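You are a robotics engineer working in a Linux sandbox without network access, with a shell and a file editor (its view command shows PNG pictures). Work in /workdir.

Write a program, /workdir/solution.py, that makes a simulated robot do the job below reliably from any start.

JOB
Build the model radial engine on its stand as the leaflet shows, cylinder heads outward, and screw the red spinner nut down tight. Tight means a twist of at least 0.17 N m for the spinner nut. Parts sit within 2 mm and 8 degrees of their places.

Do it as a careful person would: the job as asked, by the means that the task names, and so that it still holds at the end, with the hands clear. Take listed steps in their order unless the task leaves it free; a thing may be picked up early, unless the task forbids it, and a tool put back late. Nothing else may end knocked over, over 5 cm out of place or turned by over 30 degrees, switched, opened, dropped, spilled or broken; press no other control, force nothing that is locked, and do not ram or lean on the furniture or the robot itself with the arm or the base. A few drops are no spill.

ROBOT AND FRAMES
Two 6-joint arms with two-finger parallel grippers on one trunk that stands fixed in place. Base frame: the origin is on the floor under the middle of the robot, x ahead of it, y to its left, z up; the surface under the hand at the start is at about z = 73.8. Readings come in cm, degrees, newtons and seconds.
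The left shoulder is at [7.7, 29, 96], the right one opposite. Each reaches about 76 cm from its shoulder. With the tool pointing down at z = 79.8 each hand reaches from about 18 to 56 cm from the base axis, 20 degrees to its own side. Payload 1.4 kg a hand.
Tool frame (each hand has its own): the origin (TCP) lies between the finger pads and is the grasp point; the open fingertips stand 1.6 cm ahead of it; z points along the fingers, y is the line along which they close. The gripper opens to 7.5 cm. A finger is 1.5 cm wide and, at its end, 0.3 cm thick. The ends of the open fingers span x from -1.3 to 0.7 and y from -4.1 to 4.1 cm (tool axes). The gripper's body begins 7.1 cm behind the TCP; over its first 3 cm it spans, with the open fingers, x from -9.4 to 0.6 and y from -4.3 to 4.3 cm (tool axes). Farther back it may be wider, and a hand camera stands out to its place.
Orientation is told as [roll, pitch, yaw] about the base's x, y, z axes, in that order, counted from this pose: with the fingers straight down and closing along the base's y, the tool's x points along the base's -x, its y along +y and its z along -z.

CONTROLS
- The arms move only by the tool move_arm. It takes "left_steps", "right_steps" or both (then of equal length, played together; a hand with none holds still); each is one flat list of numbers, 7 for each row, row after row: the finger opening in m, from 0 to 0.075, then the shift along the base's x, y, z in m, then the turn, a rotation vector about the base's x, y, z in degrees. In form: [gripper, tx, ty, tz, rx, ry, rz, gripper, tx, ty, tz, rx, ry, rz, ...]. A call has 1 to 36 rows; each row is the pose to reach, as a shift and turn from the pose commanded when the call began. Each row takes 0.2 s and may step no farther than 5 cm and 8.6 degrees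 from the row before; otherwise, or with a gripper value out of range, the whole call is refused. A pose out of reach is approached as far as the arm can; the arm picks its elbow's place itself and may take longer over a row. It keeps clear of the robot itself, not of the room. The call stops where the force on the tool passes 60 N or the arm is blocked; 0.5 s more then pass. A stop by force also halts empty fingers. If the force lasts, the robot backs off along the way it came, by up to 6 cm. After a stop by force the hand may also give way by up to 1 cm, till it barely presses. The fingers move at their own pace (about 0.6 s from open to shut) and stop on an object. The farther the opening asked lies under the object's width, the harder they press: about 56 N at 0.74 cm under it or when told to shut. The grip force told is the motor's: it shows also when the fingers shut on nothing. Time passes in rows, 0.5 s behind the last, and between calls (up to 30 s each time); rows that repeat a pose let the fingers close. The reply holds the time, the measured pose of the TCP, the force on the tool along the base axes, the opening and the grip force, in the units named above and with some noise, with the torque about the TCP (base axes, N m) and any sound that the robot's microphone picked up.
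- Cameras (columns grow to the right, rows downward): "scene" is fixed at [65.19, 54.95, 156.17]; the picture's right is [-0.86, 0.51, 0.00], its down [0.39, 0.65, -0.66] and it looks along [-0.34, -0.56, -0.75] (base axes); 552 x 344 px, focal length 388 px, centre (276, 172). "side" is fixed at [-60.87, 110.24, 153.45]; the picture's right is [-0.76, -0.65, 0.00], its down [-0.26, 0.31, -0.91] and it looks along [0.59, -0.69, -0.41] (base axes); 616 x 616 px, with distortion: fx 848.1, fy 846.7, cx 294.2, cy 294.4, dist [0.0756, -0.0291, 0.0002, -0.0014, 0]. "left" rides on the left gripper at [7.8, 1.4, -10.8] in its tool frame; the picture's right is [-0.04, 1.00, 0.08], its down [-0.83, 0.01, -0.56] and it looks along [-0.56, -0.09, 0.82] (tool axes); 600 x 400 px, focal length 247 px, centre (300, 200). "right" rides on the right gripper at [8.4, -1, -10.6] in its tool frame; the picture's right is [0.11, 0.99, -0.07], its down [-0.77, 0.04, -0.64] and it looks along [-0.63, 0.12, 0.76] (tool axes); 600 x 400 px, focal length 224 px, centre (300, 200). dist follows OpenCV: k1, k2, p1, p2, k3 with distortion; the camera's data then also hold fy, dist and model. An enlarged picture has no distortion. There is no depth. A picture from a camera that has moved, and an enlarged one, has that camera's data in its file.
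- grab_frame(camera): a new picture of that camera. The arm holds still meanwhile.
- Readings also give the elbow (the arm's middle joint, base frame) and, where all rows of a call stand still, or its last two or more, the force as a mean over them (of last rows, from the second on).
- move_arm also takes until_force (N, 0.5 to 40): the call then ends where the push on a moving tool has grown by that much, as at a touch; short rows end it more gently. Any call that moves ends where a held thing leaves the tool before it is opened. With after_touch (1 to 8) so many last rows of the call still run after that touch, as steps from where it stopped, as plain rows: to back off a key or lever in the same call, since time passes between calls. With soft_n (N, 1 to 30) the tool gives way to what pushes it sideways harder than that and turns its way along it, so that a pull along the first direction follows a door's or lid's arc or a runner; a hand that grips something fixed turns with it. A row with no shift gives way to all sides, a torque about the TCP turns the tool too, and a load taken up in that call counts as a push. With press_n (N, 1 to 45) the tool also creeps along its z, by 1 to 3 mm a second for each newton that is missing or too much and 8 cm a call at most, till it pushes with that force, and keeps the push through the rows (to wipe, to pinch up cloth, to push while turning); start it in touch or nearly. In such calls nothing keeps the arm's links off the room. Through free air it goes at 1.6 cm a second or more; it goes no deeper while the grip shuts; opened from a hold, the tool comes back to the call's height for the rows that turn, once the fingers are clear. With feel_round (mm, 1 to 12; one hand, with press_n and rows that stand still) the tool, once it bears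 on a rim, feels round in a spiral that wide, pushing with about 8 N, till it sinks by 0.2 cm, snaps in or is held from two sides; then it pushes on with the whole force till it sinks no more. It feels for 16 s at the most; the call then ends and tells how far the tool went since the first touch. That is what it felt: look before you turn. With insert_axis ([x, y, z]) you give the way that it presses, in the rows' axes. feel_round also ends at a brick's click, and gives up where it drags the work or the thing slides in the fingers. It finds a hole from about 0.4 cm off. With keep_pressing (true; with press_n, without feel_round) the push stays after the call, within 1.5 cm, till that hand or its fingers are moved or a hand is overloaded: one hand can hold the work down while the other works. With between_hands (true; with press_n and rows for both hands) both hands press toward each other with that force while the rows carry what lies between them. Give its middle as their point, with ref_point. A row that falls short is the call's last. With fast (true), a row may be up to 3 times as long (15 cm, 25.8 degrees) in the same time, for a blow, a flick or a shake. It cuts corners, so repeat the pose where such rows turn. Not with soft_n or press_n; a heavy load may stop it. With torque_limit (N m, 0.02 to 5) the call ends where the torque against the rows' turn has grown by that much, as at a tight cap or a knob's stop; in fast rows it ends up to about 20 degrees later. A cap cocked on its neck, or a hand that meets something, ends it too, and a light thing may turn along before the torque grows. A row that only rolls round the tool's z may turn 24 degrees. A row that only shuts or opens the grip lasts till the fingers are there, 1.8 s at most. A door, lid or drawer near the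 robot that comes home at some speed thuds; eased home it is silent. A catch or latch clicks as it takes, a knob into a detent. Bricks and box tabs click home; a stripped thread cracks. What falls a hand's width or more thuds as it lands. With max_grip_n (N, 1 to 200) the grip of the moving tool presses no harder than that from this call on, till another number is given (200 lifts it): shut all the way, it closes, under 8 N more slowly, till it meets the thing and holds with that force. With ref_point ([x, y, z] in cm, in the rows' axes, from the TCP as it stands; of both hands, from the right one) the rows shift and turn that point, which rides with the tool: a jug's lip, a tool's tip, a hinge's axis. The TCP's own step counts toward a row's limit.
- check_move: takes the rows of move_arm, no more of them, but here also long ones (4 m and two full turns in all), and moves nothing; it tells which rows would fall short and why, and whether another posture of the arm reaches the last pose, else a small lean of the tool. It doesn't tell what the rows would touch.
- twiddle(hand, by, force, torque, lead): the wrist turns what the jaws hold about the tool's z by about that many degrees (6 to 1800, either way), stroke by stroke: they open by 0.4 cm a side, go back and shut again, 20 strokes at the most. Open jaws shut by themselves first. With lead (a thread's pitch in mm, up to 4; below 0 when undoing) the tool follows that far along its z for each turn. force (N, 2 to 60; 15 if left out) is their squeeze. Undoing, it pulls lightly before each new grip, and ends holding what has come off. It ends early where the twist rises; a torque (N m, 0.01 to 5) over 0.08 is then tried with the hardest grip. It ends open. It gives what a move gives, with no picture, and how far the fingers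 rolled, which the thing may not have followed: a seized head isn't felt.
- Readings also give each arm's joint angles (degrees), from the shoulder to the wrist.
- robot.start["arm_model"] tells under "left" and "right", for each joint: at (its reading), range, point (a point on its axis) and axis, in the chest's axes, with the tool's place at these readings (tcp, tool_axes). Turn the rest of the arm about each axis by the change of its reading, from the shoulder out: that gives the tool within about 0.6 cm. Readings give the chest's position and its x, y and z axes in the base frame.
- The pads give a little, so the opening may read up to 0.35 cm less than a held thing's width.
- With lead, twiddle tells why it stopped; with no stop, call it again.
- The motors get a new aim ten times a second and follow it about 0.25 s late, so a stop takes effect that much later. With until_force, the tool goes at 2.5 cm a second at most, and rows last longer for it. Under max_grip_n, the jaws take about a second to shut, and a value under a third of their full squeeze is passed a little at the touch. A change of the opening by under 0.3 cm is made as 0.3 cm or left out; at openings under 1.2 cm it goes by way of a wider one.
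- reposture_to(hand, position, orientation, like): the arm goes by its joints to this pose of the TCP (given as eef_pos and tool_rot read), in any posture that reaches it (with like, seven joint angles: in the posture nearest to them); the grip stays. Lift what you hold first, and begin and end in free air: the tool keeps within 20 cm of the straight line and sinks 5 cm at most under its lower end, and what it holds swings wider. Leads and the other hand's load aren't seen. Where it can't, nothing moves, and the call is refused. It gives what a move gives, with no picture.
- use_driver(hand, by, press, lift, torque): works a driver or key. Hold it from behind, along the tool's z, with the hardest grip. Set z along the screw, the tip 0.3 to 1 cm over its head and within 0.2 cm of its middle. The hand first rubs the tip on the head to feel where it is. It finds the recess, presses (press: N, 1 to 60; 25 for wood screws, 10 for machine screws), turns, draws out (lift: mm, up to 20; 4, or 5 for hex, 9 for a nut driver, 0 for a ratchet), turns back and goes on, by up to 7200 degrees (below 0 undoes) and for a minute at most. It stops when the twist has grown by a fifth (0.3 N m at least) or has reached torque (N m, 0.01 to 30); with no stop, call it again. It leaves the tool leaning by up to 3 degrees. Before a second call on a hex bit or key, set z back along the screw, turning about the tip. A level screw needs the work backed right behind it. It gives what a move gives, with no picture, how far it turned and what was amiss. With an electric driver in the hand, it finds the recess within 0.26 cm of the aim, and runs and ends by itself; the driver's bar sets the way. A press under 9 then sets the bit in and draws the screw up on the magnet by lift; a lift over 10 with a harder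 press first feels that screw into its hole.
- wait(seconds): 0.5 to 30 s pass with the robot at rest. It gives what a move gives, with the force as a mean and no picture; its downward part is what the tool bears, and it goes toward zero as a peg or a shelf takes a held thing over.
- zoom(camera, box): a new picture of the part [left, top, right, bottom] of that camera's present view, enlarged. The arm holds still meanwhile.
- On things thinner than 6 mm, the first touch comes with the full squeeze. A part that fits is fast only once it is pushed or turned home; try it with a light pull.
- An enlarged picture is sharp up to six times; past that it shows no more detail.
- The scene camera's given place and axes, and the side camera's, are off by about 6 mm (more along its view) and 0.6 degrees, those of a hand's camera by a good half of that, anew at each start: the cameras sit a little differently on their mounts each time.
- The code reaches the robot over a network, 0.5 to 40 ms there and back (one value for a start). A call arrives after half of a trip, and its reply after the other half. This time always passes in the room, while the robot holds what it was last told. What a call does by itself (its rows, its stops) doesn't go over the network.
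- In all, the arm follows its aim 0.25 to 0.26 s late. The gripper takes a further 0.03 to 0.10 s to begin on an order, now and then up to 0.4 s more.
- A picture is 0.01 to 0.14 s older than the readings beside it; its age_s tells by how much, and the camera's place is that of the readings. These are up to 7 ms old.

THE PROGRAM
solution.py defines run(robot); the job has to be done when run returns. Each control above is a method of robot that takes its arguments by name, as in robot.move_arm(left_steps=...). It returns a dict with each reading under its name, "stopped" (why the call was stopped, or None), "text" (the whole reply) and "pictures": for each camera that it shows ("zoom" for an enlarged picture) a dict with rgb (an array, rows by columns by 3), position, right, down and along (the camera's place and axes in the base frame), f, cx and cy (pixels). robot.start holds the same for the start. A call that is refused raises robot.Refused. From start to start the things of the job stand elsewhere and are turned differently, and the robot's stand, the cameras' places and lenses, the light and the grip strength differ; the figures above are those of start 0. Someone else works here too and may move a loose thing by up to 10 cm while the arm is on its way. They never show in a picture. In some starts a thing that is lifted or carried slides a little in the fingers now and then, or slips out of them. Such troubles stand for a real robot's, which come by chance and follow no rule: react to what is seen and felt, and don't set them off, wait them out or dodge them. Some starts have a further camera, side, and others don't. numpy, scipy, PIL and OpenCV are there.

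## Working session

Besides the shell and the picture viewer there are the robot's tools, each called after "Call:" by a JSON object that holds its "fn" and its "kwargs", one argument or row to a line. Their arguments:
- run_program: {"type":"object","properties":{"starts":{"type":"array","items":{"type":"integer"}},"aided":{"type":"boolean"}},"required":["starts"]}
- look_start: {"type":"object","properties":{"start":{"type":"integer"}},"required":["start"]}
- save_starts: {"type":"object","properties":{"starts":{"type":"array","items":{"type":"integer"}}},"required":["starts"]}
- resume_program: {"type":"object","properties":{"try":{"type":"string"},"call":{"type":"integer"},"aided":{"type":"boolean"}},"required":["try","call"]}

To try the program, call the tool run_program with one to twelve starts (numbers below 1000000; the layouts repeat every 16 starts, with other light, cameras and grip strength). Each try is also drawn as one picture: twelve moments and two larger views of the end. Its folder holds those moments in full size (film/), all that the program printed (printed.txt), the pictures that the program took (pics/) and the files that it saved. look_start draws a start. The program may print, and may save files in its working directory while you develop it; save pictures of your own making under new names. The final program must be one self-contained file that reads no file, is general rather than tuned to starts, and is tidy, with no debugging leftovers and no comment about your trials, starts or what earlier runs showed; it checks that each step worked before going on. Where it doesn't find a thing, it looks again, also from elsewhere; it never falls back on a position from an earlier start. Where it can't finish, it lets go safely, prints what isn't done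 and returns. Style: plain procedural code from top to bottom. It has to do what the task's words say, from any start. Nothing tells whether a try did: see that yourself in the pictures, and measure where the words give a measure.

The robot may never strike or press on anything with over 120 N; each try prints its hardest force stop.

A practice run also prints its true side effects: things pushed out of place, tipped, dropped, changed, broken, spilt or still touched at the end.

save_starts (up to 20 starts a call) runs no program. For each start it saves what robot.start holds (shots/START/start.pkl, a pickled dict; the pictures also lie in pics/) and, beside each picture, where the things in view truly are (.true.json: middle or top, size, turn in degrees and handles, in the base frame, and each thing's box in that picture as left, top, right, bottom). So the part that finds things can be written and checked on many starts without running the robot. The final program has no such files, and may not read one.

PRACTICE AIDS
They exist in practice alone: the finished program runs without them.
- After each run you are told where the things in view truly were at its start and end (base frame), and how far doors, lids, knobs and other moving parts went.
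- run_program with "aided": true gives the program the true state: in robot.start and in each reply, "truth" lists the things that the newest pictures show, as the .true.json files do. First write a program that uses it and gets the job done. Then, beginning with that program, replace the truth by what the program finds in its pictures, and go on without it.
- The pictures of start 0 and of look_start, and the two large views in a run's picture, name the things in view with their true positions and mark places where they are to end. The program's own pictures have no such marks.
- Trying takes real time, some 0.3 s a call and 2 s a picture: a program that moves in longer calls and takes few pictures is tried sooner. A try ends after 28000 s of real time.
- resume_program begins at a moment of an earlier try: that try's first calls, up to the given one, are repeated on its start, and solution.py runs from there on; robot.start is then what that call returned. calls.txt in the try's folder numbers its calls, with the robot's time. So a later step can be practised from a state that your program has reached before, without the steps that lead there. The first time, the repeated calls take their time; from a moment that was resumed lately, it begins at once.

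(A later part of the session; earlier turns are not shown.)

```bash
cd /workdir && sed -n 520,1010p solution.py
```

```text
            blur = 0.7 if spread < 2.5 else 1.5 if spread < 6 else 3.0
            _, points, directions, weights = outline(view, shape, pose, others, 3.0 if spread < 2.5 else 6.0)
            if len(points) > 5:
                pixels, normals = across(view, points, directions)
                rates = pixel_rates(view, points, pixels, normals)
                rates = np.c_[rates, np.radians(np.cross(points - pose[:3, 3], rates))]
                sets.append((rates, weights, spread, *edge_peaks(view, pixels, normals, blur, 3 * spread + 1)))
        if not sets:
            return Record(pose=pose, support=0.0, seen=0.0, weights=belief)
        step = np.zeros(6)
        for _ in range(5):
            matrix, pull, found, seen = belief.copy(), belief @ offset(pose, expected), 0.0, 0.0
            for rates, weights, spread, places, strength in sets:
                miss = places - (rates @ step)[:, None]
                votes = strength * np.exp(-0.5 * (miss / spread) ** 2)
                total = votes.sum(1) + 1e-9
                trust = weights * total / (total + 0.3) / (4 * spread ** 2)
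                matrix += rates.T @ (rates * trust[:, None])
                pull += rates.T @ (trust * (votes * places).sum(1) / total)
                found += weights @ np.sqrt((strength * np.exp(-0.5 * (miss / 1.2) ** 2)).max(1))
                seen += weights.sum()
            step = np.linalg.solve(matrix, pull)
        pose = nudged(pose, step)
        result = Record(pose=pose, support=found / seen, seen=seen, weights=matrix)
    return result


def best_of(results):
    return max(results, key=lambda result: result.support)


def edge_map(view, middle, half, cell):
    """A small view aimed at a point, cell cm a pixel, with the strength and doubled direction of its edges."""
    view, toward = cropped(view, middle, half), middle - view.pose[:3, 3]
    right = unit(np.cross(view.pose[:3, 1], toward))
    pose = view.pose.copy()
    pose[:3, :3] = np.c_[right, np.cross(unit(toward), right), unit(toward)]
    size = 2 * int(half / cell) + 1
    small = Record(pose=pose, f=length(toward) / cell, centre=np.full(2, size // 2), own=view.own,
                   rgb=np.empty((size, size, 0)))
    grid = np.dstack(np.meshgrid(np.arange(size), np.arange(size)))
    pixels = project(view, pose[:3, 3] + sight(small, grid))
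    blur = max(0.7, round(1.4 * length(pixels[size // 2, size // 2] - pixels[size // 2, size // 2 + 1])) / 2)
    image = sample(smoothed(view, blur), pixels)
    dx, dy = cv2.Sobel(image, -1, 1, 0, scale=0.3), cv2.Sobel(image, -1, 0, 1, scale=0.3)
    power = (dx ** 2 + dy ** 2).sum(2)
    small.valid = ndimage.binary_erosion(in_frame(view, pixels))
    small.strength = power / (power + 12.0 ** 2) * small.valid
    small.direction = np.arctan2(2 * (dx * dy).sum(2), (dx ** 2 - dy ** 2).sum(2))
    return small


def search(view, shape, poses, reach, others=(), cell=0.08):
    """Slides the shape, in each of the poses, across the view; returns (score, pose) pairs, the best first."""
    middle = np.mean([carry(pose, shape.hull.middle) for pose in poses], 0)
    small = edge_map(view, middle, 1.1 * shape.hull.radius + reach + 0.3, cell)
    span = int(reach / cell)
    layers = []
    for k in range(12):
        layer = (small.strength * np.exp(4 * (np.cos(small.direction - k * np.pi / 6) - 1))).astype(np.float32)
        layer = cv2.GaussianBlur(layer, (0, 0), 0.8) - 0.7 * cv2.GaussianBlur(layer, (0, 0), 5)
        layers.append(np.pad(layer, span))
    windows = np.lib.stride_tricks.sliding_window_view(np.array(layers), (2 * span + 1,) * 2, axis=(1, 2))
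    results, most = [], 0
    for pose in poses:
        _, points, directions, weights = outline(small, shape, pose, others, 2.5)
        pixels, normals = across(small, points, directions)
        column, row = pixels.round().astype(int).T
        layer = np.round(np.arctan2(normals[:, 1], normals[:, 0]) * 12 / np.pi).astype(int) % 12
        scores = np.tensordot(weights.astype(np.float32), windows[layer, row, column], 1)
        scores, most = scores / np.sqrt(weights.sum() + 10), max(most, np.sqrt(weights.sum() + 10))
        down, right = np.subtract(np.unravel_index(scores.argmax(), scores.shape), span)
        results.append((scores.max(), shift(small.pose[:3, :2] @ (right, down) * cell) @ pose))
    return sorted([(score / most, pose) for score, pose in results], key=lambda result: -result[0])


# ---------------------------------------------------------------- moving the arms

OPEN = 7.5
DRAG = np.array([0.38, 0.7, 0.4, 0.5, 0.55, 0.38])
BACKLASH = np.array([0.12, 0.04, 0, 0, 0.1, 0.04])
LEVERS = np.array([[0, 1, 0, 0, 0, 0], [0, 0.8, 1, 0, 0, 0], [0, 0.3, 0.35, 1, 0, 0], [0, 0, 0, 0, 1, 0]])
SWEEP = np.array([0.7, 0.6, 0.55, 0.4, 0.3, 0.2])
PALM_SKIN = np.vstack([skin(PALM, 1.4), np.linspace((0.6, -4.3, -8.8), (0.6, 4.3, -8.8), 30)])
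FINGER_SKIN = np.vstack([skin(Record(solids=[one]), spacing) for one, spacing in zip(FINGER.solids, (0.7, 0.35, 1.2))])


def new_arm(hand, start):
    """What is known of an arm: its camera's mount, its joints' errors, and the lag that friction gives them."""
    mount = inverse(read_pose(start, hand)) @ as_view(start["pictures"][hand]).pose
    camera = joined(box(-1.4, 1.4, -1.4, 1.4, -2.8, 0.2, mount), rod(carry(mount, (0, 0, -1.3)), (-4.4, 0, -13), 0.7))
    return Record(hand=hand, mount=mount, lens=as_view(start["pictures"][hand]), errors=np.zeros(12), held=None,
                  aim=read_pose(start, hand), aim_known=False, opening=OPEN, failed=[], sag=np.zeros(6),
                  drag=DRAG.copy(), way=np.zeros(6), skin=np.vstack([PALM_SKIN, skin(camera, 0.8)]))


def read_pose(reply, hand):
    pose = shift(reply[hand + "_eef_pos"])
    pose[:3, :3] = Rotation.from_euler("xyz", reply[hand + "_tool_rot"], degrees=True).as_matrix()
    return pose @ POINT_DOWN


def misreading(errors, q):
    """How far the joints truly are from their readings: a fixed offset each, and a bend under the arm's weight."""
    slopes = np.concatenate([np.cumsum(q[..., 1:4], -1), q[..., 4:5]], -1) - (0, FOREARM_BEND, 0, 90)
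    return errors[:6] + errors[6:12] * (np.sin(np.radians(slopes)) @ LEVERS)


def take_in(w, reply):
    w.reply = reply
    for hand, arm in w.arms.items():
        arm.readings = joints_for(arm, read_pose(reply, hand))[0] - BACKLASH * arm.way
        arm.q = arm.readings + misreading(arm.errors, arm.readings)
        arm.tool = tool_at(hand, arm.q)
        arm.gap = reply[hand + "_finger_gap"]


def play(w, arm, commands, **options):
    """Sends rows of joint angles. After a call that ended early, the pose that the arm aims at is roughly known."""
    poses = tool_at(arm.hand, commands - misreading(arm.errors, np.array(commands)))
    rows = []
    for start, end in zip([arm.aim, *poses], poses):
        step = offset(start, end)
        count = int(max(length(step[:3]) / 4.8, length(step[3:]) / 7.5)) + 1
        rows += [nudged(start, step * (k + 1) / count) for k in range(count)]
    while rows:
        steps = np.array([offset(arm.aim, row) for row in rows[:36]])
        steps = steps[np.cumsum(length(steps[:, 3:]) > 85) == 0]
        flat = np.c_[np.full(len(steps), arm.opening / 100), steps[:, :3] / 100, steps[:, 3:]].ravel().tolist()
        take_in(w, w.robot.move_arm(**{arm.hand + "_steps": flat}, **options))
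        if w.reply["stopped"] or any("out of reach" in key for key in w.reply):
            arm.aim, arm.aim_known = read_pose(w.reply, arm.hand), False
            return False
        arm.aim, rows = rows[len(steps) - 1], rows[len(steps):]
    return True


def renew_aim(w, arm):
    """In free air: tells the arm an absolute pose, so that the pose it aims at is known exactly again."""
    if not arm.aim_known:
        position, orientation, joints = [w.reply[arm.hand + key] for key in ("_eef_pos", "_tool_rot", "_joint angles")]
        try:
            reply = w.robot.reposture_to(hand=arm.hand, position=position, orientation=orientation, like=joints)
        except w.robot.Refused:
            return
        arm.aim, arm.aim_known = read_pose(w.reply, arm.hand), True
        take_in(w, reply)


def leading(arm, path, pace):
    """Rows along a path of joint angles, eased at both ends, with each joint told a little ahead of its friction."""
    path = np.vstack([arm.q, path])
    poses = tool_at(arm.hand, path)
    steps = np.array([offset(start, end) for start, end in zip(poses, poses[1:])])
    done = np.r_[0, np.cumsum(np.maximum(length(steps[:, :3]) / pace, length(steps[:, 3:]) / min(6, 4 * pace)) + 1e-9)]
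    time = np.linspace(0, 1, int(1.2 * done[-1]) + 3)[1:]
    time = (time + time ** 2 * (3 - 2 * time)) / 2 * done[-1]
    rows, anchor = [], arm.q
    for row in np.transpose([np.interp(time, done, joint) for joint in path.T]):
        moving = abs(row - anchor) > 0.04
        arm.way, anchor = np.where(moving, np.sign(row - anchor), arm.way), np.where(moving, row, anchor)
        rows.append(row + arm.sag + arm.way * arm.drag)
    return rows + rows[-1:]


def follow(w, arm, path, pace=3.0):
    """Moves through free air along a path of joint angles, and learns the joints' lag from where they come to rest."""
    if not play(w, arm, leading(arm, path, pace)):
        return False
    miss = np.clip(path[-1] - arm.q, -0.8, 0.8)
    arm.sag = np.clip(arm.sag + 0.35 * miss, -1.5, 1.5)
    arm.drag = np.clip(arm.drag + 0.08 * arm.way * miss, 0.4 * DRAG, 2.5 * DRAG)
    return True


def straight(arm, start, end):
    """Joint angles along the straight line between two tool poses, and the least room that they leave."""
    step = offset(start, end)
    count = int(max(length(step[:3]), length(step[3:]) / 4)) + 1
    path, room = joints_for(arm, np.array([nudged(start, step * (k + 1) / count) for k in range(count)]))
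    return path, room.min()


def slide(w, arm, pose, pace=1.0):
    return follow(w, arm, straight(arm, arm.tool, pose)[0], pace)


def home_in(w, arm, pose):
    """Slides to a pose, with up to three corrections; tells whether the tool got there."""
    for _ in range(4):
        if not slide(w, arm, pose) or close_to(pose, arm.tool, 0.22, 2) or not close_to(pose, arm.tool, 1.5, 9):
            break
    return close_to(pose, arm.tool, 0.45, 9)


def push(w, arm, poses, pace):
    """Moves through poses at which the tool may meet something; the soft joints then press it on lightly."""
    path = np.vstack([straight(arm, start, end)[0] for start, end in zip([arm.tool, *poses], poses)])
    return play(w, arm, leading(arm, path, pace))


def set_fingers(w, arm, opening, **options):
    arm.opening = float(np.clip(opening, 0, OPEN))
    take_in(w, w.robot.move_arm(**{arm.hand + "_steps": [arm.opening / 100, 0, 0, 0, 0, 0, 0] * 3}, **options))


def clearance(arm, q, opening, bodies, load=np.zeros((0, 3))):
    """How far hand, wrist and load keep from the bodies at these joint angles, beyond a margin that grows upward, and
    from the space that the robot, going by its readings, keeps free round its trunk."""
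    finger, q, gaps = FINGER_SKIN + (0, opening / 2, 0), np.atleast_2d(q), []
    hand = np.vstack([finger, finger * (1, -1, 1), arm.skin])
    margins = np.r_[np.interp(length(hand - (0, 0, 1.6)), (4, 9, 14), (0.1, 0.15, 0.7)), np.zeros(len(load)),
                    np.ones(len(WRIST_MOTORS))]
    for angles, things, margin in ((q, bodies, margins), (q - misreading(arm.errors, q), [(TRUNK, np.eye(4))], 0.4)):
        _, _, wrist, _, tool = links(arm.hand, angles)
        points = np.hstack([local @ pose[:, :3, :3].transpose(0, 2, 1) + pose[:, None, :3, 3]
                            for pose, local in ((tool, np.vstack([hand, load])), (wrist, WRIST_MOTORS))])
        gaps.append(distances(points.reshape(-1, 3), things, 3.0).reshape(len(q), -1) - margin)
    return np.hstack(gaps).min(1)


def way_points(arm, ends):
    """Joint angles by which a way between two poses may lead: above and beside them, and scattered in between."""
    inward = unit((SHOULDER[arm.hand] - ends[:, :3, 3]) * (1, 1, 0))
    poses = [raised(ends, back * inward + (0, 0, up)) for up, back in product((2, 4, 7, 11, 16, 22), (0, 4, 10, -5))]
    scatter = np.random.default_rng(len(arm.failed))
    between = np.linspace(*joints_for(arm, ends)[0], 5)[[0, 0, 1, 2, 3, 4, 4]]
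    q = between + scatter.normal(size=(16, 7, 6)) * scatter.uniform(0.2, 1, (16, 7, 1)) * (15, 20, 20, 25, 20, 45)
    q, room = joints_for(arm, np.vstack([*poses, *tool_at(arm.hand, q)]))
    return q[(room > 1.5) & (abs(q[:, 4] - 90) < 75)]


def travel(w, arm, pose):
    """Goes to a pose by the shortest way that keeps clear of everything known."""
    renew_aim(w, arm)
    ends, opening, other = np.array([arm.tool, pose]), max(arm.gap, arm.opening), w.arms[OTHER[arm.hand]]
    load = carry(arm.held.in_hand, arm.held.kind.skin) if arm.held else np.zeros((0, 3))
    bodies = obstacles(w) + [(HAND_BULK, other.tool), (FOREARM_BULK, links(other.hand, other.q)[1])]
    nodes = np.vstack([arm.q, joints_for(arm, pose)[0], way_points(arm, ends)])
    free = clearance(arm, nodes, opening, bodies, load)
    at_ends = free[:2]
    nodes = nodes[free >= needed_room(arm, nodes, ends, at_ends)]
    places = tool_at(arm.hand, nodes)[:, :3, 3]
    spans = cdist(nodes * SWEEP, nodes * SWEEP) + 0.5
    costs, lack = spans + cdist(places, places), {}
    while True:
        before, route = dijkstra(costs, indices=0, return_predecessors=True)[1], [1]
        while route[0]:
            route.insert(0, before[route[0]])
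        unchecked = [edge for edge in zip(route, route[1:]) if edge not in lack]
        if not unchecked or len(lack) > 1500:
            break
        for one, two in unchecked:
            path = np.linspace(nodes[one], nodes[two], int(1.3 * spans[one, two]) + 2)
            lack[one, two] = max(needed_room(arm, path, ends, at_ends) - clearance(arm, path, opening, bodies, load))
            costs[one, two] += 60 * max(0, lack[one, two]) + 1000 * (lack[one, two] > 0.9)
    worst = max(lack.get(edge, np.inf) for edge in zip(route, route[1:]))
    path = np.vstack([np.linspace(nodes[one], nodes[two], int(spans[one, two]) + 2)[1:]
                      for one, two in zip(route, route[1:])])
    return worst <= 0.9 and follow(w, arm, path, 2.5 if arm.held else 3.8)


def needed_room(arm, q, ends, at_ends):
    """The clearance wanted on the way: it grows with the distance from the way's ends, where it may be small."""
    away = cdist(tool_at(arm.hand, q)[:, :3, 3], ends[:, :3, 3])
    return np.minimum(1.5, (at_ends - 0.3 + 0.15 * away).min(1))


def park(w, arm):
    pose = shift(27, 37 * SIDE[arm.hand], 110) @ spin(2, 15 * SIDE[arm.hand]) @ spin(1, -27) @ POINT_DOWN
    return close_to(arm.tool, pose, 5, 30) or travel(w, arm, pose)


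def make_way(w, arm):
    """Parks the other arm."""
    return park(w, w.arms[OTHER[arm.hand]])


# ---------------------------------------------------------------- taking pictures, and measuring the robot by the stand

def zoomed(w, arm, left, top, width):
    height = width * arm.lens.rgb.shape[0] / arm.lens.rgb.shape[1]
    part = [float(edge) for edge in (left, top, left + width, top + height)]
    view = as_view(w.robot.zoom(camera=arm.hand, box=part)["pictures"]["zoom"])
    view.pose, view.hand, view.readings = arm.tool @ arm.mount, arm.hand, arm.readings
    view.own, view.wide = gripper_bodies(arm.tool, arm.gap), False
    return view


def close_up(w, arm, point, radius):
    """A picture by the hand's camera of what lies within a radius of a point."""
    arm.lens.pose = arm.tool @ arm.mount
    full = np.array(arm.lens.rgb.shape[1::-1])
    depth = max(1, carry(inverse(arm.lens.pose), point)[2])
    size = full * np.clip(2 * radius * arm.lens.f / depth / full[1], 1 / 6, 1)
    left, top = np.clip(project(arm.lens, np.asarray(point)) - size / 2, 0, full - size)
    return zoomed(w, arm, left, top, size[0])


def stitched(images):
    """Images joined from top to bottom, with their exposures levelled at the seams."""
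    gains = np.cumprod([1] + [(one[-2:].mean() + 1) / (two[:2].mean() + 1) for one, two in zip(images, images[1:])])
    return np.vstack([cv2.convertScaleAbs(image, alpha=gain / gains.max()) for image, gain in zip(images, gains)])


def panorama(w, arm):
    """The two thirds of the camera's view that the gripper leaves mostly free, at three times the detail."""
    height, width = np.divide(arm.lens.rgb.shape[:2], 3)
    tiles = [[zoomed(w, arm, column * width, row * height, width) for column in range(3)] for row in range(2)]
    columns = [stitched([tile.rgb for tile in column]).swapaxes(0, 1) for column in zip(*tiles)]
    tiles[0][0].rgb, tiles[0][0].wide = np.ascontiguousarray(stitched(columns).swapaxes(0, 1)), True
    return tiles[0][0]


def aim_camera(w, arm, point, distance, bearing, tilt):
    """Brings the hand's camera to see a point from about that distance and bearing, with the tool tilted so."""
    line = arm.mount[:3, :3] @ unit((0, -0.3, 1))
    changes = product((0, -5, 5, -10, 10, 20), range(-60, 61, 15), range(-16, 41, 8))
    for farther, turn, more in sorted(changes, key=lambda change: length(np.divide(change, (6, 20, 10)))):
        pose = spin(2, bearing + turn) @ spin(1, -tilt - more) @ POINT_DOWN
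        pose[:3, 3] = point - pose[:3, :3] @ (arm.mount[:3, 3] + (distance + farther) * line)
        q, room = joints_for(arm, pose)
        if room > 4 and clearance(arm, q, arm.gap, obstacles(w))[0] > 1.8:
            return travel(w, arm, pose)
    return False


def spot_stand(w, views):
    """The stand's rough place, from the view that shows it best."""
    found = []
    for view, x, y in product(views, (32, 46, 60), range(-35, 36, 14)):
        if in_frame(view, project(view, np.array([x, y, 78]))):
            back = (view.pose[:3, 3] - (x, y, 75)) * 0.04
            found.append(search(view, w.stand_shape, [shift((x, y, 75) + k * back) for k in range(-2, 3)], 9,
                                cell=0.35)[0])
    score, pose = max(found, key=lambda one: one[0])
    return pose if score > 0.2 else None


def measure_stand(w, view, turned=True):
    """Fits the stand in a view whose own pose is only roughly known; its turn is searched for where it's unknown."""
    back = (view.pose[:3, 3] - w.stand[:3, 3]) * 0.03
    poses = [shift(k * back) @ w.stand for k in range(-4, 5)]
    result = fit([view], w.stand_shape, search(view, w.stand_shape, poses, 9, cell=0.25)[0][1], stiffness(3, 4),
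                 slack=0.4)
    if not turned:
        turns = search(view, w.stand_shape, result.pose @ spin(2, np.arange(0, 40, 1.5)), 0.1, cell=0.1)
        result = best_of(fit([view], w.stand_shape, pose, stiffness(3, 4), slack=0.1) for _, pose in turns[:4])
    return result


def measure_mount(arm, views):
    """Corrects the camera's place on the gripper by where it sees the fingers."""
    views = [Record(**{**vars(view), "pose": arm.mount, "own": []}) for view in views]
    pair = [FINGER.edges * np.r_[np.tile((1, side, 1), 4), 1] + np.eye(13)[1] * side * arm.gap / 2 for side in (1, -1)]
    shape = joined(*[Record(edges=edges, solids=[solid(edges[abs(edges[:, 2] - z) < half, :3])
                                                 for z, half in ((-2.9, 1.85), (0.3, 1.35))]) for edges in pair])
    depths = [shift(unit(arm.mount[:3, 3]) * k) for k in np.arange(-1.2, 1.3, 0.2)]
    starts = [pose for view in views[:2] for _, pose in search(view, shape, depths, 1.0)[:2]]
    result = best_of(fit(views, shape, pose, stiffness(0.3, 0.35), slack=0.12, expected=np.eye(4)) for pose in starts)
    arm.mount = inverse(result.pose) @ arm.mount


def calibrate(w, views):
    """Finds the joints' errors, the stand's pose and the kit's size that explain all sightings of the stand."""
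    sightings = []
    for view in views:
        result = measure_stand(w, view)
        if result.support > 0.6 and result.seen > 200:
            seen = inverse(view.pose) @ result.pose
            from_tool = w.arms[view.hand].mount @ seen
            rates = np.array([offset(*tool_at(view.hand, [view.readings, view.readings + change]) @ from_tool)
                              for change in 0.12 * np.eye(6)])
            variance = rates.T @ rates + 4 * inverse(result.weights) + np.diag([0.04] * 3 + [0.1] * 3) ** 2
            sightings.append((view, seen, inverse(np.linalg.cholesky(variance))))
    if min(sum(view.hand == hand for view, _, _ in sightings) for hand in SIDE) < 3:
        return False
    spreads = np.r_[5, 5, 2, 0.01, 0.01, 10, 0.06, np.tile([1, 1, 1, 2, 2, 2] + [0.5] * 6 + [0.2] * 3, 2)]
    values = least_squares(calibration_misses, 0 * spreads, loss="soft_l1", max_nfev=12, args=(w, sightings, spreads))
    values = values.x * spreads
    w.stand = nudged(w.stand, values[:6])
    resize_kit(w, w.scale * (1 + values[6]))
    for arm, own in zip(w.arms.values(), values[7:].reshape(2, -1)):
        arm.errors, arm.mount = own[:12], nudged(np.eye(4), np.r_[0, 0, 0, own[12:]]) @ arm.mount
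    take_in(w, w.reply)
    for view in views:
        tool = tool_at(view.hand, view.readings + misreading(w.arms[view.hand].errors, view.readings))
        view.pose, view.own = tool @ w.arms[view.hand].mount, gripper_bodies(tool, OPEN)
    return True


def calibration_misses(unknowns, w, sightings, spreads):
    """The unknowns: the stand's step, the kit's size, and for each arm its joints' errors and its camera's turn."""
    values = unknowns * spreads
    stand, misses = nudged(w.stand, values[:6]), [unknowns]
    for hand, own in zip(w.arms, values[7:].reshape(2, -1)):
        readings, seen, weights = map(np.array, zip(*[(view.readings, *rest) for view, *rest in sightings
                                                      if view.hand == hand]))
        seen[:, :3, 3] *= 1 + values[6]
        mount = nudged(np.eye(4), np.r_[0, 0, 0, own[12:]]) @ w.arms[hand].mount
        steps = offset(stand, tool_at(hand, readings + misreading(own, readings)) @ mount @ seen)
        misses.append((weights @ steps[:, :, None]).ravel())
    return np.concatenate(misses)


# ---------------------------------------------------------------- finding the board, the leaflet and the parts

BOARD_THICKNESS, PLAN_CELL = 0.85, 0.25
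# Shares of a shape's edges that a picture has to bear out.
SURE, FAIRLY_SURE, LIKELY, FAINT = 0.72, 0.665, 0.55, 0.5


def plan_view(w, views, height, bodies):
    """The table seen from above, as the views agree on it, with the board's colour made (100, 100, 100)."""
    x, y = np.mgrid[-34:34:PLAN_CELL, -58:58:PLAN_CELL]
    points = carry(w.board, np.dstack([x, y, np.full(x.shape, height)]))
    coarse, layers = points[1::4, 1::4], []
    for view in views:
        pixels = project(view, points)
        covered = hidden(coarse.reshape(-1, 3), view.pose[:3, 3], view.own + bodies).reshape(coarse.shape[:2])
        shown = in_frame(view, pixels) & ~np.kron(ndimage.binary_dilation(covered), np.ones((4, 4), bool))
        layer = sample(cv2.blur(view.rgb, (3, 3)), pixels).astype(np.float32)
        board = shown & (np.hypot((x + 3) / 12, y / 32) < 1)
        if board.sum() > 500:
            layers.append(np.where(shown[..., None], layer * 100 / (np.median(layer[board], 0) + 1), np.inf))
    layers = np.sort(layers, 0)
    count = np.isfinite(layers).sum(0)
    image = np.take_along_axis(layers, np.array([(count - 1) // 2, count // 2]), 0).mean(0)
    return Record(x=x, y=y, points=points, shown=count[..., 0] > 0, image=np.where(count > 0, image, 100))


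def find_board(w, views):
    """The board's pose and edges: the rectangle round the stand along which the brightness drops most."""
    w.board = shift(w.stand[:3, 3])
    plan = plan_view(w, views, 0, [(w.stand_shape, w.stand)])
    light = np.where(plan.shown, np.minimum(plan.image.mean(2), 100), np.nan).astype(np.float32)
    x, y = np.arange(-29, 23, 0.2), np.arange(-52, 52, 0.2)
    grid, found = np.dstack([*np.meshgrid(x, y, indexing="ij"), np.zeros((len(x), len(y)))]), []
    for turn in np.arange(-35, 35, 0.4):
        pose = shift(w.stand[:3, 3]) @ spin(2, turn)
        image = sample(light, (carry(pose, grid) - plan.points[0, 0])[..., 1::-1] / PLAN_CELL)
        total, edges = 0, []
        for places, least, strip in ((x, 4, image[:, abs(y) < 35]), (y, 25, image[abs(x + 4) < 12].T)):
            rise = np.nan_to_num(np.clip(strip[2:] - strip[:-2], -30, 30)).mean(1)
            for side in (-1, 1):
                drop = -side * rise * (side * places[1:-1] > least)
                total, edges = total + drop.max() * strip.shape[1], edges + [places[1 + drop.argmax()]]
        found.append((total, pose, edges))
    _, w.board, w.edges = max(found, key=lambda one: one[0])


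def levelled(view, shape, pose, height):
    """The pose slid along the line of sight to a given height."""
    line = carry(pose, shape.hull.middle) - view.pose[:3, 3]
    return shift(line * (height - pose[2, 3]) / line[2]) @ pose


def find_leaflet(w, views):
    """The leaflet, which leans back behind the board, as a body."""
    views = [Record(rgb=cv2.resize(view.rgb, None, fx=0.25, fy=0.25, interpolation=cv2.INTER_AREA), pose=view.pose,
                    f=view.f / 4, centre=(view.centre + 0.5) / 4 - 0.5, own=view.own) for view in views]
    sheet = box(0, 0.2, -21.3, 21.3, 0.4, 30.7, spin(1, 30))
    shapes = [scaled(sheet, size) for size in np.arange(0.94, 1.07, 0.02)]
    poses = [w.board @ shift(w.edges[1] + back, 0, -BOARD_THICKNESS) @ spin(2, turn)
             for back, turn in product((1, 5, 9), range(-15, 16, 5))]
    found, belief = [], stiffness((3, 3, 0.3), (0.5, 0.5, 5))
    for shape, view in product(shapes[1::2], views):
        score, pose = search(view, shape, poses, 17, cell=0.5)[0]
        found.append((score, shape, levelled(view, shape, pose, poses[0][2, 3])))
    found.sort(key=lambda one: -one[0])
    first = best_of(fit(views, shape, pose, belief, slack=1.0) for _, shape, pose in found[:4])
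    start = shift(*first.pose[:2, 3], poses[0][2, 3]) @ spin(2, heading(first.pose))
    first = best_of(fit(views, shapes[3], start @ shift(0, aside, 0), belief, slack=1.0) for aside in range(-16, 17, 2))
    start = shift(*first.pose[:2, 3], poses[0][2, 3]) @ spin(2, heading(first.pose))
    result, shape = max([(fit(views, shape, start, belief, slack=1.0), shape) for shape in shapes],
                        key=lambda one: one[0].support)
    return (shape, result.pose) if result.support > LIKELY else None


def on_stand(w, point):
    return length(point[:2] - w.stand[:2, 3]) < PLATE_RADIUS * w.scale + 0.5 and point[2] > w.stand[2, 3] + 2.5


def floor_at(w, point):
    x, y, _ = carry(inverse(w.board), point)
    return w.stand[2, 3] - BOARD_THICKNESS * (not (w.edges[0] < x < w.edges[1] and w.edges[2] < y < w.edges[3]))


def stands_free(kind, pose, bodies):
    """Whether a part in this pose stays out of the bodies; a shaft may pass through its middle."""
    points = kind.skin[length(kind.skin[:, :2]) > 0.8]
```

```bash
cd /workdir && sed -n 1010,1470p solution.py
```

```text
    points = kind.skin[length(kind.skin[:, :2]) > 0.8]
    return distances(carry(pose, points), bodies, 0.1).min() > -0.4


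def settled(w, view, shape, pose):
    """A pose slid along the line of sight until the shape lies on the board or, beside or over its edge, the table."""
    if lean(pose) < 7:
        pose = upright(pose)
    pose = levelled(view, shape, pose, resting(shape, pose, w.stand[2, 3])[2, 3])
    corners = carry(pose, shape.hull.corners)
    support = corners[corners[:, 2].argmin()] if 1 < lean(pose) < 30 else carry(pose, shape.hull.middle)
    return levelled(view, shape, pose, resting(shape, pose, floor_at(w, support))[2, 3])


def standing_out(w, plan):
    """How much each place in a plan view differs from the bare board or table."""
    tones = np.ma.masked_where(np.dstack([~plan.shown] * 3), np.sqrt(plan.image + 4))
    within = (plan.y[0] > w.edges[2]) & (plan.y[0] < w.edges[3])
    tones[:, within] -= np.ma.median(tones[:, within], 1, keepdims=True)
    tones[:, ~within] -= np.ma.median(tones[plan.x[:, 0] > w.edges[0]][:, ~within], 0)
    tones = tones.filled(0)
    tones -= (cv2.medianBlur(np.clip(tones * 20 + 128, 0, 255).astype(np.uint8), 61) - 128.0) / 20
    x0, x1, y0, y1 = np.add(w.edges, (-6, 14, -15, 18))
    near = (plan.x > x0) & (plan.x < x1) & (plan.y > y0) & (plan.y < y1)
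    return np.minimum(length(tones - 0.5 * tones.mean(2, keepdims=True)), 1.5) * plan.shown * near


def likely_places(plan, contrast, kind):
    """Where the plan view stands out in about the colour of a kind of part, the likeliest place first."""
    tint = np.log((plan.image + 8) / (kind.colour + 8)) @ np.array([[1, -1, 0], [0, -1, 1], [0, 0.4, 0]]).T
    blobs = ndimage.grey_opening(contrast / (1 + (length(tint) / 0.25) ** 2), 2)
    blobs = ndimage.gaussian_filter(blobs, 0.7 / PLAN_CELL)
    peaks = (blobs == ndimage.maximum_filter(blobs, int(2.5 / PLAN_CELL))) & (blobs > 0.08)
    return plan.points[peaks][np.argsort(-blobs[peaks])]


def best_views(views, point, bodies, count):
    """The views that show the surroundings of a point largest and least hidden."""
    around = point + np.array(list(product((-2.5, 0, 2.5), (-2.5, 0, 2.5), (0.5,))))
    rated = []
    for view in views:
        line = view.pose[:3, 3] - point
        shown = np.mean(in_frame(view, project(view, around)) & ~hidden(around, view.pose[:3, 3], view.own + bodies))
        if shown > 0.5:
            rated.append((shown ** 3 * line[2] / length(line) ** 2, view))
    return [view for _, view in sorted(rated, key=lambda one: -one[0])[:count]]


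def measure(view, kind, pose, belief, others, slack):
    """Fits a part in a view: first its rough shape, then its fine one where that shows."""
    result = fit([view], kind.shape, pose, belief, others, slack)
    if kind.fine is kind.shape or not result.seen:
        return result
    turns = spin(2, np.arange(0, 1, 0.25) * kind.tooth) if kind.tooth else [np.eye(4)]
    fine = best_of(fit([view], kind.fine, result.pose @ turn, belief, others, 0.03, pose @ turn) for turn in turns)
    return fine if fine.support > result.support - 0.1 else result


def fused(kind, results):
    """The pose that several fits agree on."""
    weights = [inverse(inverse(result.weights) + np.diag([0.15] * 3 + [1.5] * 3) ** 2) * result.support ** 6
               for result in results]
    pull = sum(weight @ offset(results[0].pose, alike(kind, result.pose, results[0].pose))
               for weight, result in zip(weights, results))
    return nudged(results[0].pose, np.linalg.solve(sum(weights) + 1e-9 * np.eye(6), pull))


def alike(kind, pose, other):
    """Of the poses in which a part looks the same as in this one, the nearest to the other."""
    relative = inverse(pose) @ other
    turn = np.degrees(np.arctan2(relative[1, 0] - relative[0, 1], relative[0, 0] + relative[1, 1]))
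    return pose @ spin(2, np.round(turn / kind.period) * kind.period if kind.period else turn)


def turns_on_table(w, kind, rests, point):
    """The ways in which a part may be turned near a point: lying level, or sloping down over an edge of the board."""
    x, y, _ = carry(inverse(w.board), point)
    board, reach = spin(2, heading(w.board)), min(half_size(kind, rests[0]) + 1, 5)
    tips = zip(np.subtract(w.edges, (x, x, y, y)), (spin(1, -14), spin(1, 14), spin(0, 14), spin(0, -14)))
    slopes = [np.eye(4)] + [board @ tip @ board.T for apart, tip in tips if abs(apart) < reach]
    return np.vstack([slope @ spin(2, np.arange(0, 360 if abs(rest[2, 2]) < 0.99 else max(kind.period, 1), 6)) @ rest
                      for rest, slope in product(rests, slopes)])


def any_turns(kind):
    """The ways in which a part that fell on or against something may be turned."""
    if kind.period > 90:
        rolls = (0, 30, -30, 75, -75, 120, -120, 180) if kind.period == 360 else (0, 20, -20)
        tilts = [spin(1, pitch) @ spin(0, roll) for pitch, roll in product((0, 15, -15, 32, -32), rolls)]
    else:
        tilts = [spin(0, roll) @ spin(2, turn) for roll in range(0, 181, 12) for turn in range(0, kind.period or 1, 30)]
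    return np.vstack([spin(2, np.arange(0, 360, 8 if kind.period else 12 / max(length(tilt[:2, 2]), 0.03))) @ tilt
                      for tilt in tilts])


def can_lie(kind, pose, bodies=()):
    """Whether a part can stay in this pose: about as it rests on a flat top, or propped up by one of the bodies."""
    return (min(abs(lean(pose) - lean(rest)) for rest in kind.rests) < 20
            or distances(carry(pose, kind.skin), bodies, 1).min() < 0.9)


def doubt(w, kind, pose):
    """A match counts less among the many edges of engine or leaflet, askew, and where one came to nothing before."""
    middle = carry(pose, kind.shape.hull.middle)
    x, y, _ = carry(inverse(w.leaflet[1]), middle)
    askew = not can_lie(kind, pose)
    refuted = sum(old.kind is kind and length(old.pose[:3, 3] - pose[:3, 3]) < 2 for old in w.refuted)
    return 0.06 * on_stand(w, middle) + 0.12 * (x > -3 and abs(y) < 27) + 0.04 * askew + 0.08 * refuted


def half_size(kind, turn):
    corners = carry(turn, kind.shape.hull.corners) - carry(turn, kind.shape.hull.middle)
    return length(corners[:, :2]).max()


def lodged(w, view, kind, pose):
    """A pose slid along the line of sight to the lowest place on the stand at which there is room for the part."""
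    lowest = resting(kind.shape, pose, w.stand[2, 3] + PLATE_TOP * w.scale)[2, 3]
    poses = (levelled(view, kind.shape, pose, lowest + rise) for rise in np.arange(0, 12, 0.4))
    return next((one for one in poses if stands_free(kind, one, [(w.engine, w.stand)])), pose)


def match(w, views, kind, turns, point, bodies):
    """How well a kind of part, turned in one of the given ways, explains what the views show near a point."""
    shape, size, aloft = kind.shape, half_size(kind, turns[len(turns) // 2]), on_stand(w, point)
    poses = [shift(point - carry(turn, shape.hull.middle)) @ turn for turn in turns]
    poses = poses if aloft else [resting(shape, pose, floor_at(w, point)) for pose in poses]
    found = [(score, pose, view) for view in views[:2] for score, pose
             in search(view, shape, poses, 3 if aloft else size + 0.5, [] if aloft else bodies, max(0.07, size / 30))]
    best, tried, belief = Record(kind=kind, pose=None, score=0.0), [], stiffness((1, 1, 0.5), 8)
    for score, pose, view in sorted(found, key=lambda one: -one[0])[:30]:
        pose = lodged(w, view, kind, pose) if aloft else settled(w, view, shape, pose)
        fresh = score > 0.1 and len(tried) < 3 + 2 * aloft and not any(close_to(pose, old, 0.8, 13) for old in tried)
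        if fresh and can_lie(kind, pose, bodies):
            tried.append(pose)
            pose = fit([view], shape, pose, belief, bodies, 0.12 + size / 30).pose
            pose, support = confirm(w, views, kind, pose, bodies)
            pose = pose if aloft else settled(w, views[0], shape, pose)
            if support > best.score and stands_free(kind, pose, bodies) and can_lie(kind, pose, bodies):
                best = Record(kind=kind, pose=pose, score=support, unseated=False)
    return best


def confirm(w, views, kind, pose, bodies):
    """Fits a part near a pose in each view; returns the pose that they agree on and how well it is borne out."""
    results = [fit([view], kind.shape, search(view, kind.shape, [pose], 0.9, bodies)[0][1], stiffness((1, 1, 0.5), 8),
                   bodies, 0.1) for view in views]
    whole = sum(outline(Record(**{**vars(view), "own": []}), kind.shape, pose)[3].sum() for view in views)
    pose, seen = fused(kind, results), [result.seen for result in results]
    support = np.dot(seen, [result.support for result in results]) / max(sum(seen), 0.7 * whole, 70)
    return pose, support - doubt(w, kind, pose)


def as_bodies(parts):
    return [(part.kind.shape, part.pose) for part in parts]


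def lacking(kind, parts):
    return kind.count - sum(part.kind is kind for part in parts)


def all_there(w, loose):
    return not any(lacking(kind, w.built + loose) for kind in w.kinds.values())


def places_on_stand(w, kind):
    """Where on the stand to look for the part that went astray, beginning where it was last known to be."""
    if not w.astray or w.astray.kind is not kind:
        return []
    points = [carry(w.stand @ spin(2, turn), (out, 0, CASE_TOP * w.scale + 1))
              for out, step in ((0, 360), (4.2, 60), (8, 30)) for turn in range(0, 360, step)]
    return sorted(points, key=lambda point: length(point[:2] - w.astray.pose[:2, 3]))


def expected_parts(w, views):
    """Matches where parts may be expected: where the loose ones lay, and in the seats of one that went astray."""
    fixed, parts = [(w.engine, w.stand), w.leaflet], []
    seated = [Record(kind=w.astray.kind, pose=raised(seat.pose, (0, 0, seat.short / 2)), unseated=False)
              for seat in (free_seats(w, w.astray.kind) if w.astray else ())]
    for part in w.loose + seated:
        if near := best_views(views, carry(part.pose, part.kind.shape.hull.middle), [w.leaflet], 3):
            others = fixed + as_bodies(other for other in w.loose if other is not part)
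            pose, part.score = confirm(w, near, part.kind, part.pose, others)
            parts += [part] * bool(close_to(part.pose, alike(part.kind, pose, part.pose), 1, 12))
    return parts


def match_at(w, views, kind, point, bodies, askew):
    """The best match of a kind of part near a point: turned anyhow, or else as it was laid out or fallen over."""
    if askew:
        return match(w, views, kind, any_turns(kind), point, bodies)
    part = match(w, views, kind, turns_on_table(w, kind, kind.rests[:1], point), point, bodies)
    if kind.rests[1:] and part.score < SURE + 0.04 and (w.astray or w.refuted or part.score > 0.3):
        fallen = match(w, views, kind, turns_on_table(w, kind, kind.rests[1:], point), point, bodies)
        return fallen if fallen.score > part.score + 0.02 else part
    return part


def accept(w, found, matches, least):
    """Adds the best matches to the parts found, while their kind is lacking and they don't take another's place."""
    for part in sorted(matches, key=lambda one: -one.score):
        if (part.score > least and lacking(part.kind, w.built + found)
                and stands_free(part.kind, part.pose, as_bodies(found))
                and not any(length(part.pose[:3, 3] - other.pose[:3, 3]) < 1 for other in found)):
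            found.append(part)


def find_parts(w, views):
    """Finds the parts that aren't built in yet: the clear matches first, then the best of the doubtful ones. Parts that
    lie askew are looked for last, and only after a mishap."""
    fixed, found, matches = [(w.engine, w.stand), w.leaflet], [], expected_parts(w, views)
    plan = plan_view(w, views, 0.6, fixed)
    contrast = standing_out(w, plan)
    rounds = [(SURE, 10, False), (FAIRLY_SURE, 40, False)] + [(FAIRLY_SURE, 8, True)] * bool(w.astray or w.refuted)
    kinds = sorted(w.kinds.values(), key=lambda kind: -kind.count * kind.shape.hull.radius)
    for (least, searches, askew), kind in product(rounds, kinds):
        accept(w, found, matches, least)
        for point in [*likely_places(plan, contrast, kind), *places_on_stand(w, kind) * askew]:
            bodies = fixed + as_bodies(found)
            vacant = searches > 0 and distances(point + [(0, 0, 0), (0, 0, 1.5)], bodies, 1).min() > 0.5
            if lacking(kind, w.built + found) and (vacant or on_stand(w, point)):
                if near := best_views(views, point, fixed, 3):
                    matches.append(match_at(w, near, kind, point, bodies, askew))
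                    accept(w, found, matches[-1:], SURE)
                    searches -= matches[-1].score < SURE
    accept(w, found, matches, LIKELY)
    return found


# ---------------------------------------------------------------- looking round

ROOM_BESIDE_BOARD = 19
# Viewpoints: the point looked at (ahead of the stand and toward the arm's side), distance, bearing and tilt.
STAND_VIEWS = [(0, 0, 32, -80, 20), (0, 0, 30, -25, 25), (0, 0, 34, 25, 25)]
BOARD_VIEWS = [(-3, 22, 48, 0, 0), (-3, 8, 48, -55, 10), (-3, -8, 46, 15, 5)]
FURTHER_VIEWS = [(-14, 32, 36, 0, -5), (4, 36, 38, 10, 15), (6, 14, 34, -35, 15), (-15, 6, 34, -50, -5)]


def take_views(w, viewpoints):
    """Pictures by both hands: close ones of the stand, wide ones of anything else."""
    views = []
    for arm in w.arms.values():
        side, arm.opening = SIDE[arm.hand], OPEN
        for ahead, aside, distance, bearing, tilt in viewpoints if make_way(w, arm) else ():
            point = w.stand[:3, 3] + (ahead, side * aside, 0 if aside else 3)
            if aim_camera(w, arm, point, distance, side * bearing, tilt):
                views.append(panorama(w, arm) if aside else close_up(w, arm, point, 14))
    return views


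def find_stand(w):
    """Looks over the table from on high until the stand shows, and returns the pictures."""
    views = []
    for bearing in (20, 45, -5):
        for arm in w.arms.values():
            side = SIDE[arm.hand]
            travel(w, arm, shift(32, 24 * side, 110) @ spin(2, -bearing * side) @ spin(1, -20) @ POINT_DOWN)
            views.append(panorama(w, arm))
        w.stand = spot_stand(w, views[-2:])
        if w.stand is not None:
            result = best_of(measure_stand(w, view, turned=False) for view in views[-2:])
            if result.support > 0.6:
                w.stand = shift(result.pose[:3, 3]) @ spin(2, heading(result.pose))
                return views
    return None


def find_socket(w, views):
    """The pins repeat every 40 degrees; the square socket tells which way the stand is turned."""
    poses = [measure_stand(w, view).pose for view in views]
    supports = [sum(fit([view], w.stand_shape, pose @ turn, stiffness(0.02, 0.1), slack=0.02).support
                    for view, pose in zip(views, poses)) for turn in spin(2, 40 * np.arange(9))]
    w.stand = w.stand @ spin(2, 40 * np.argmax(supports))


def survey(w):
    """Measures robot, stand, board and leaflet, and finds the parts. Until then, all near the table counts as solid."""
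    w.furniture = [(joined(box(20, 90, -80, 80, 60, 87), box(0, 90, -80, -52, 60, 160)), np.eye(4))]
    views = find_stand(w)
    if views is None:
        return False
    w.furniture.append((joined(box(0, 30, -40, 40, 0, 38)), shift(w.stand[:3, 3] + (9, 0, 0)) @ spin(1, 20)))
    for viewpoints in (BOARD_VIEWS[:2] + STAND_VIEWS + BOARD_VIEWS[2:], STAND_VIEWS + FURTHER_VIEWS):
        views += take_views(w, viewpoints)
        for arm in w.arms.values():
            measure_mount(arm, [arm.lens] + [view for view in views if view.hand == arm.hand][:3])
        if calibrate(w, views):
            wide = [view for view in views if view.wide]
            find_socket(w, [view for view in views if not view.wide] or wide)
            find_board(w, wide)
            w.leaflet = find_leaflet(w, wide)
            if w.leaflet:
                table = joined(box(*w.edges, -2, 0), box(w.edges[0] - 6, 60, -90, 90, -12, -BOARD_THICKNESS),
                               box(-60, 60, -90, w.edges[2] - ROOM_BESIDE_BOARD, -12, 90))
                w.furniture = [(table, w.board), (w.stand_shape, w.stand), w.leaflet]
                w.engine = w.stand_shape
                w.loose = find_parts(w, wide)
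                if not all_there(w, w.loose):
                    w.loose = find_parts(w, wide + take_views(w, FURTHER_VIEWS))
                return True
    return False


def follow_stand(w, views):
    """Where the stand is no longer seen in its place, finds it anew; what is built on it goes along."""
    belief, results = stiffness((1, 1, 0.3), (1, 1, 5)), []
    for view in best_views(views, carry(w.stand, (0, 0, CASE_TOP)), [], 3):
        found = search(view, w.engine, w.stand @ spin(2, np.arange(-40, 41, 2)), 12, cell=0.15)[:6]
        starts = [w.stand] + [levelled(view, w.engine, pose, w.stand[2, 3]) for _, pose in found]
        fits = [fit([view], w.engine, pose, belief, slack=0.25) for pose in starts]
        results.append(max(fits, key=lambda one: one.support + 0.04 * close_to(one.pose, w.stand, 1, 8)))
    best = max(results, key=lambda one: one.support, default=None)
    if best and best.support > 0.6 and not any(close_to(result.pose, w.stand, 0.5, 2.5) for result in results):
        steps = [offset(w.stand, result.pose) for result in results if close_to(result.pose, best.pose, 1.5, 6)]
        change = nudged(w.stand, np.mean(steps, 0) * (1, 1, 0, 0, 0, 1)) @ inverse(w.stand)
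        w.stand = change @ w.stand
        w.furniture[1] = (w.stand_shape, w.stand)
        for part in w.built:
            part.pose = change @ part.pose


def look_again(w):
    """Finds the stand and all loose parts anew, from further places where some are in doubt."""
    views, scatter = [], np.random.default_rng(int(w.reply["t"]))
    for viewpoints in (BOARD_VIEWS, FURTHER_VIEWS):
        views += take_views(w, viewpoints + scatter.uniform(-1, 1, (len(viewpoints), 5)) * (2, 2, 3, 12, 4))
        follow_stand(w, views)
        w.loose = find_parts(w, views)
        if all_there(w, [part for part in w.loose if part.score > FAIRLY_SURE]):
            break


# ---------------------------------------------------------------- planning how to take a part and where to put it

PLAY, HOVER, LIFT = 1.1, 5.0, 3.5
ABOVE_CASE = {"crankshaft": -SOCKET_DEPTH, "brass gear": 0, "ignition ring": 0, "gear cover": 1.3, "steel gear": 2.7,
              "nose case": 3.8, "spacer": 5.2, "propeller": 6.3, "spinner nut": 7.7}
ANY_PITCH, STEEP, FAR_REACHING = np.arange(-180, 180, 7.5), np.arange(-45, 61, 7.5), np.r_[-45:30:7.5, 30:49:3, 54, 60]
# Each hold: the point between the pads, how far the tips reach past it, the width, yaws, rolls, pitches, and a cost.
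HOLDS = {
    "crankshaft": [((0, 0, 4.0), 0.9, 0.99, range(0, 90, 15), [0], ANY_PITCH, 0),
                   ((0, 0, 6.0), 0.9, 0.99, range(0, 90, 15), [0], ANY_PITCH, 1.5)],
    "cylinder": [((1.2, 0, BARREL_HEIGHT), 0.9, 2.78, (0, 180), (-8, 0, 8), FAR_REACHING, 0),
                 ((1.2, 0, BARREL_HEIGHT), 0.6, 2.78, (0, 180), (-15, 15), FAR_REACHING, 0.3),
                 ((1.2, 0, BARREL_HEIGHT), 0.5, 2.78, (0, 180), (-20, 20), FAR_REACHING, 1.2),
                 ((1.2, 0, BARREL_HEIGHT), 0.5, 2.78, (0, 180), (-27, 27), STEEP, 5),
                 ((1.2, 0, 1.5), 0.6, 3.0, (0, 180), (-98, -90, -82, 82, 90, 98), FAR_REACHING, 2),
                 ((0, 0, 1.7), 0.7, 5.4, (90, 270), [0], ANY_PITCH, 2)],
    "brass gear": [((0, 0, 0.85), 0.55, 5.82, [0], [0], STEEP, 0)],
    "ignition ring": [((0, side * 3.5, 1.05), 0.55, 0.99, [0], [0], STEEP, 0) for side in (1, -1)],
    "gear cover": [((0, 0, 0.7), 0.45, 5.4, [0], [0], ANY_PITCH, 0)],
    "steel gear": [((0, 0, 0.8), 0.55, 3.4, [0], [0], ANY_PITCH, 0)],
    "nose case": [((0, 0, 0.7), 0.45, 4.0, [0], [0], ANY_PITCH, 0)],
    "spacer": [((0, 0, 0.8), 0.55, 2.2, [0], [0], ANY_PITCH, 0)],
    "propeller": [((0, 0, 0.85), 0.55, 2.8, (0, 180), [0], STEEP, 0),
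                  ((0, 0, 0.85), 0.55, 2.8, (-20, 20, 160, 200), [0], STEEP, 0.5)],
    "spinner nut": [((0, 0, 0.75), 0.5, 2.61, [0], [0], ANY_PITCH, 0)]}


def grasps_for(w, holds):
    """The ways to hold a part, each with the tool's pose in the part's frame."""
    grasps = []
    for point, past, width, yaws, rolls, pitches, cost in holds:
        width *= w.scale
        for yaw, roll, pitch in product(yaws, rolls, pitches):
            tool = spin(1, -pitch) @ POINT_DOWN @ shift(0, 0, past - 1.6)
            excess = max(0, -carry(tool, FINGER.solids[1].corners)[:, 2].min() - past) * (abs(pitch) < 61)
            tool = shift(np.multiply(point, w.scale)) @ spin(0, roll) @ spin(2, yaw) @ shift(0, 0, excess) @ tool
            grasps.append(Record(tool=tool, width=width, opening=min(OPEN, width + PLAY), cost=cost))
    return grasps


def obstacles(w, without=None):
    return w.furniture + as_bodies(part for part in w.built + w.loose if part is not without)


def free_seats(w, kind):
    """Where a part may end, the hardest to reach first, with the heights above that at which it comes in, meets its
    guide and is let go."""
    if kind.name == "cylinder":
        poses = w.stand @ spin(2, PIN_ANGLES) @ shift(CYLINDER_OUT * w.scale, 0, PLATE_TOP * w.scale)
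        poses = [pose for pose in poses if all(length(pose[:3, 3] - part.pose[:3, 3]) > 2 for part in w.built)]
        poses.sort(key=lambda pose: -min(length(pose[:3, 3] - shoulder) for shoulder in SHOULDER.values()))
        rim, above = PIN_HEIGHT, 2.1
    else:
        turns = np.arange(0, 180 if kind.name == "propeller" else 1, 20)
        poses = w.stand @ spin(2, turns) @ shift(0, 0, (CASE_TOP + ABOVE_CASE[kind.name]) * w.scale)
        rim = above = SOCKET_DEPTH if kind.name == "crankshaft" else SHAFT_LENGTH - SOCKET_DEPTH - ABOVE_CASE[kind.name]
    short = {"ignition ring": 0.95, "spinner nut": 0.72}.get(kind.name, 0)
    return [Record(pose=pose, above=above * w.scale, rim=rim * w.scale, short=short * w.scale, cost=2.5 * (k > 0),
                   part=None, seat=True) for k, pose in enumerate(poses)]


def seats_for(w, kind):
    """The seats to choose from now: the cylinders go in one by one from the far side."""
    return free_seats(w, kind)[:1 if kind.count > 1 else None]


def lift_for(kind, pose):
    """How far the hand goes straight up from a part, with it or without: the fingers then are clear of a tall one."""
    return max(LIFT, np.ptp(carry(pose, kind.shape.hull.corners)[:, 2]) - 1)


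def lying_place(w, part):
    """Where a part lies, and how far it has to be lifted straight up from there."""
    out, height = length(part.pose[:2, 3] - w.stand[:2, 3]), part.pose[2, 3] - w.stand[2, 3]
    round_shaft = len(w.built) > 0 and out < (3 if part.kind.name == "ignition ring" else 0.8)
    above = round_shaft * ((CASE_TOP - SOCKET_DEPTH + SHAFT_LENGTH) * w.scale + 1.5 - height)
    return Record(pose=part.pose, above=max(above, lift_for(part.kind, part.pose)), short=0.0, cost=0.0, part=part,
                  seat=False)


def spare_places(w, parts, askew):
    """Free places on the board where a part can be put down and taken anew: upright or, if need be, also askew."""
    kind = parts[0].kind
    grid = np.array(list(product(np.arange(w.edges[0] + 4, w.edges[1] - 4), np.arange(w.edges[2] + 4, w.edges[3] - 4))))
    points = carry(w.board, np.c_[grid, np.zeros(len(grid))])
    others = [part for part in w.loose if len(parts) > 1 or part is not parts[0]]
    free = distances(points + (0, 0, 0.8), [(w.stand_shape, w.stand @ shift(0, 0, -2))] + as_bodies(others), 7)
    spots = {np.argmin(length(points[:, :2] - wish) - 5 * free) for wish in product((30, 40), range(-30, 31, 15))}
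    tipped = [resting(kind.shape, spin(axis, angle)) for axis, angle in product((0, 1), (-14, 14))]
    return [Record(pose=shift(points[k]) @ spin(2, turn) @ rest, above=lift_for(kind, rest), short=0.0, part=None,
                   seat=False, cost=0.4 * (7 - free[k]) + 2 * (lean(rest) > 1))
            for k, rest in product(spots, kind.rests + tipped if askew else kind.rests[:1])
            for turn in range(0, 360 if lean(rest) > 1 else max(1, kind.period), 30)]


def way_out(tool):
    """The direction nearest to straight up in which open fingers slide off a part."""
    return unit((0, 0, 1) - tool[..., :3, 1] * tool[..., 2:3, 1])


def reach_cost(w, arm, tools, place, least=2.5):
    """Prefers postures away from the joints' limits, a tool that points down, and poses that haven't failed before."""
    stops = [tools, raised(tools, (0, 0, place.above + 1.5)), raised(tools, HOVER * way_out(tools))]
    room = joints_for(arm, np.array(stops))[1].min(0)
    slant = 180 - lean(tools)
    corners = np.vstack([PALM.solids[0].corners, arm.mount[:3, 3], (-9.8, 3, -5.2), (-9.8, -3, -5.2)])
    lowest = (tools[..., 2, :3] @ corners.T).min(-1) + tools[..., 2, 3] - w.stand[2, 3]
    possible = (room > least) & (slant < 95) & (lowest > (-BOARD_THICKNESS if place.part else 0.2))
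    cost = np.where(possible, 40 / np.maximum(room, 1) ** 1.5 + (slant / 35) ** 2, np.inf)
    for failed in arm.failed:
        cost += 4 * np.exp(-(((tools - failed) / (0.6, 0.6, 0.6, 3)) ** 2).sum((-1, -2)))
    return cost


def crowding_cost(w, arm, kind, grasp, tool, place, leeway=0.0):
    """Prefers grasps that leave room around the hand; infinite where hand or part would touch something."""
    tool = raised(tool, (0, 0, place.short))
    pose = tool @ inverse(grasp.tool)
    bodies = obstacles(w, place.part)
    stops = [raised(tool, height * way_out(tool)) for height in (0, 0.7, 2.5, HOVER, max(HOVER, place.above))]
    q = joints_for(arm, np.array(stops))[0]
    free = clearance(arm, q, grasp.opening, bodies) + leeway
    if min(free.min(), clearance(arm, q[:3], grasp.opening, [(kind.shape, pose)]).min() + 2 * leeway) < 0:
        return np.inf
    least = free[1:].min()
    if not place.seat and place.part is None:
        least = min(least, distances(carry(pose, kind.skin), bodies[1:], 2).min() - 0.8)
    return 6 * max(0.0, 0.75 - least) if least >= 0 else np.inf
```

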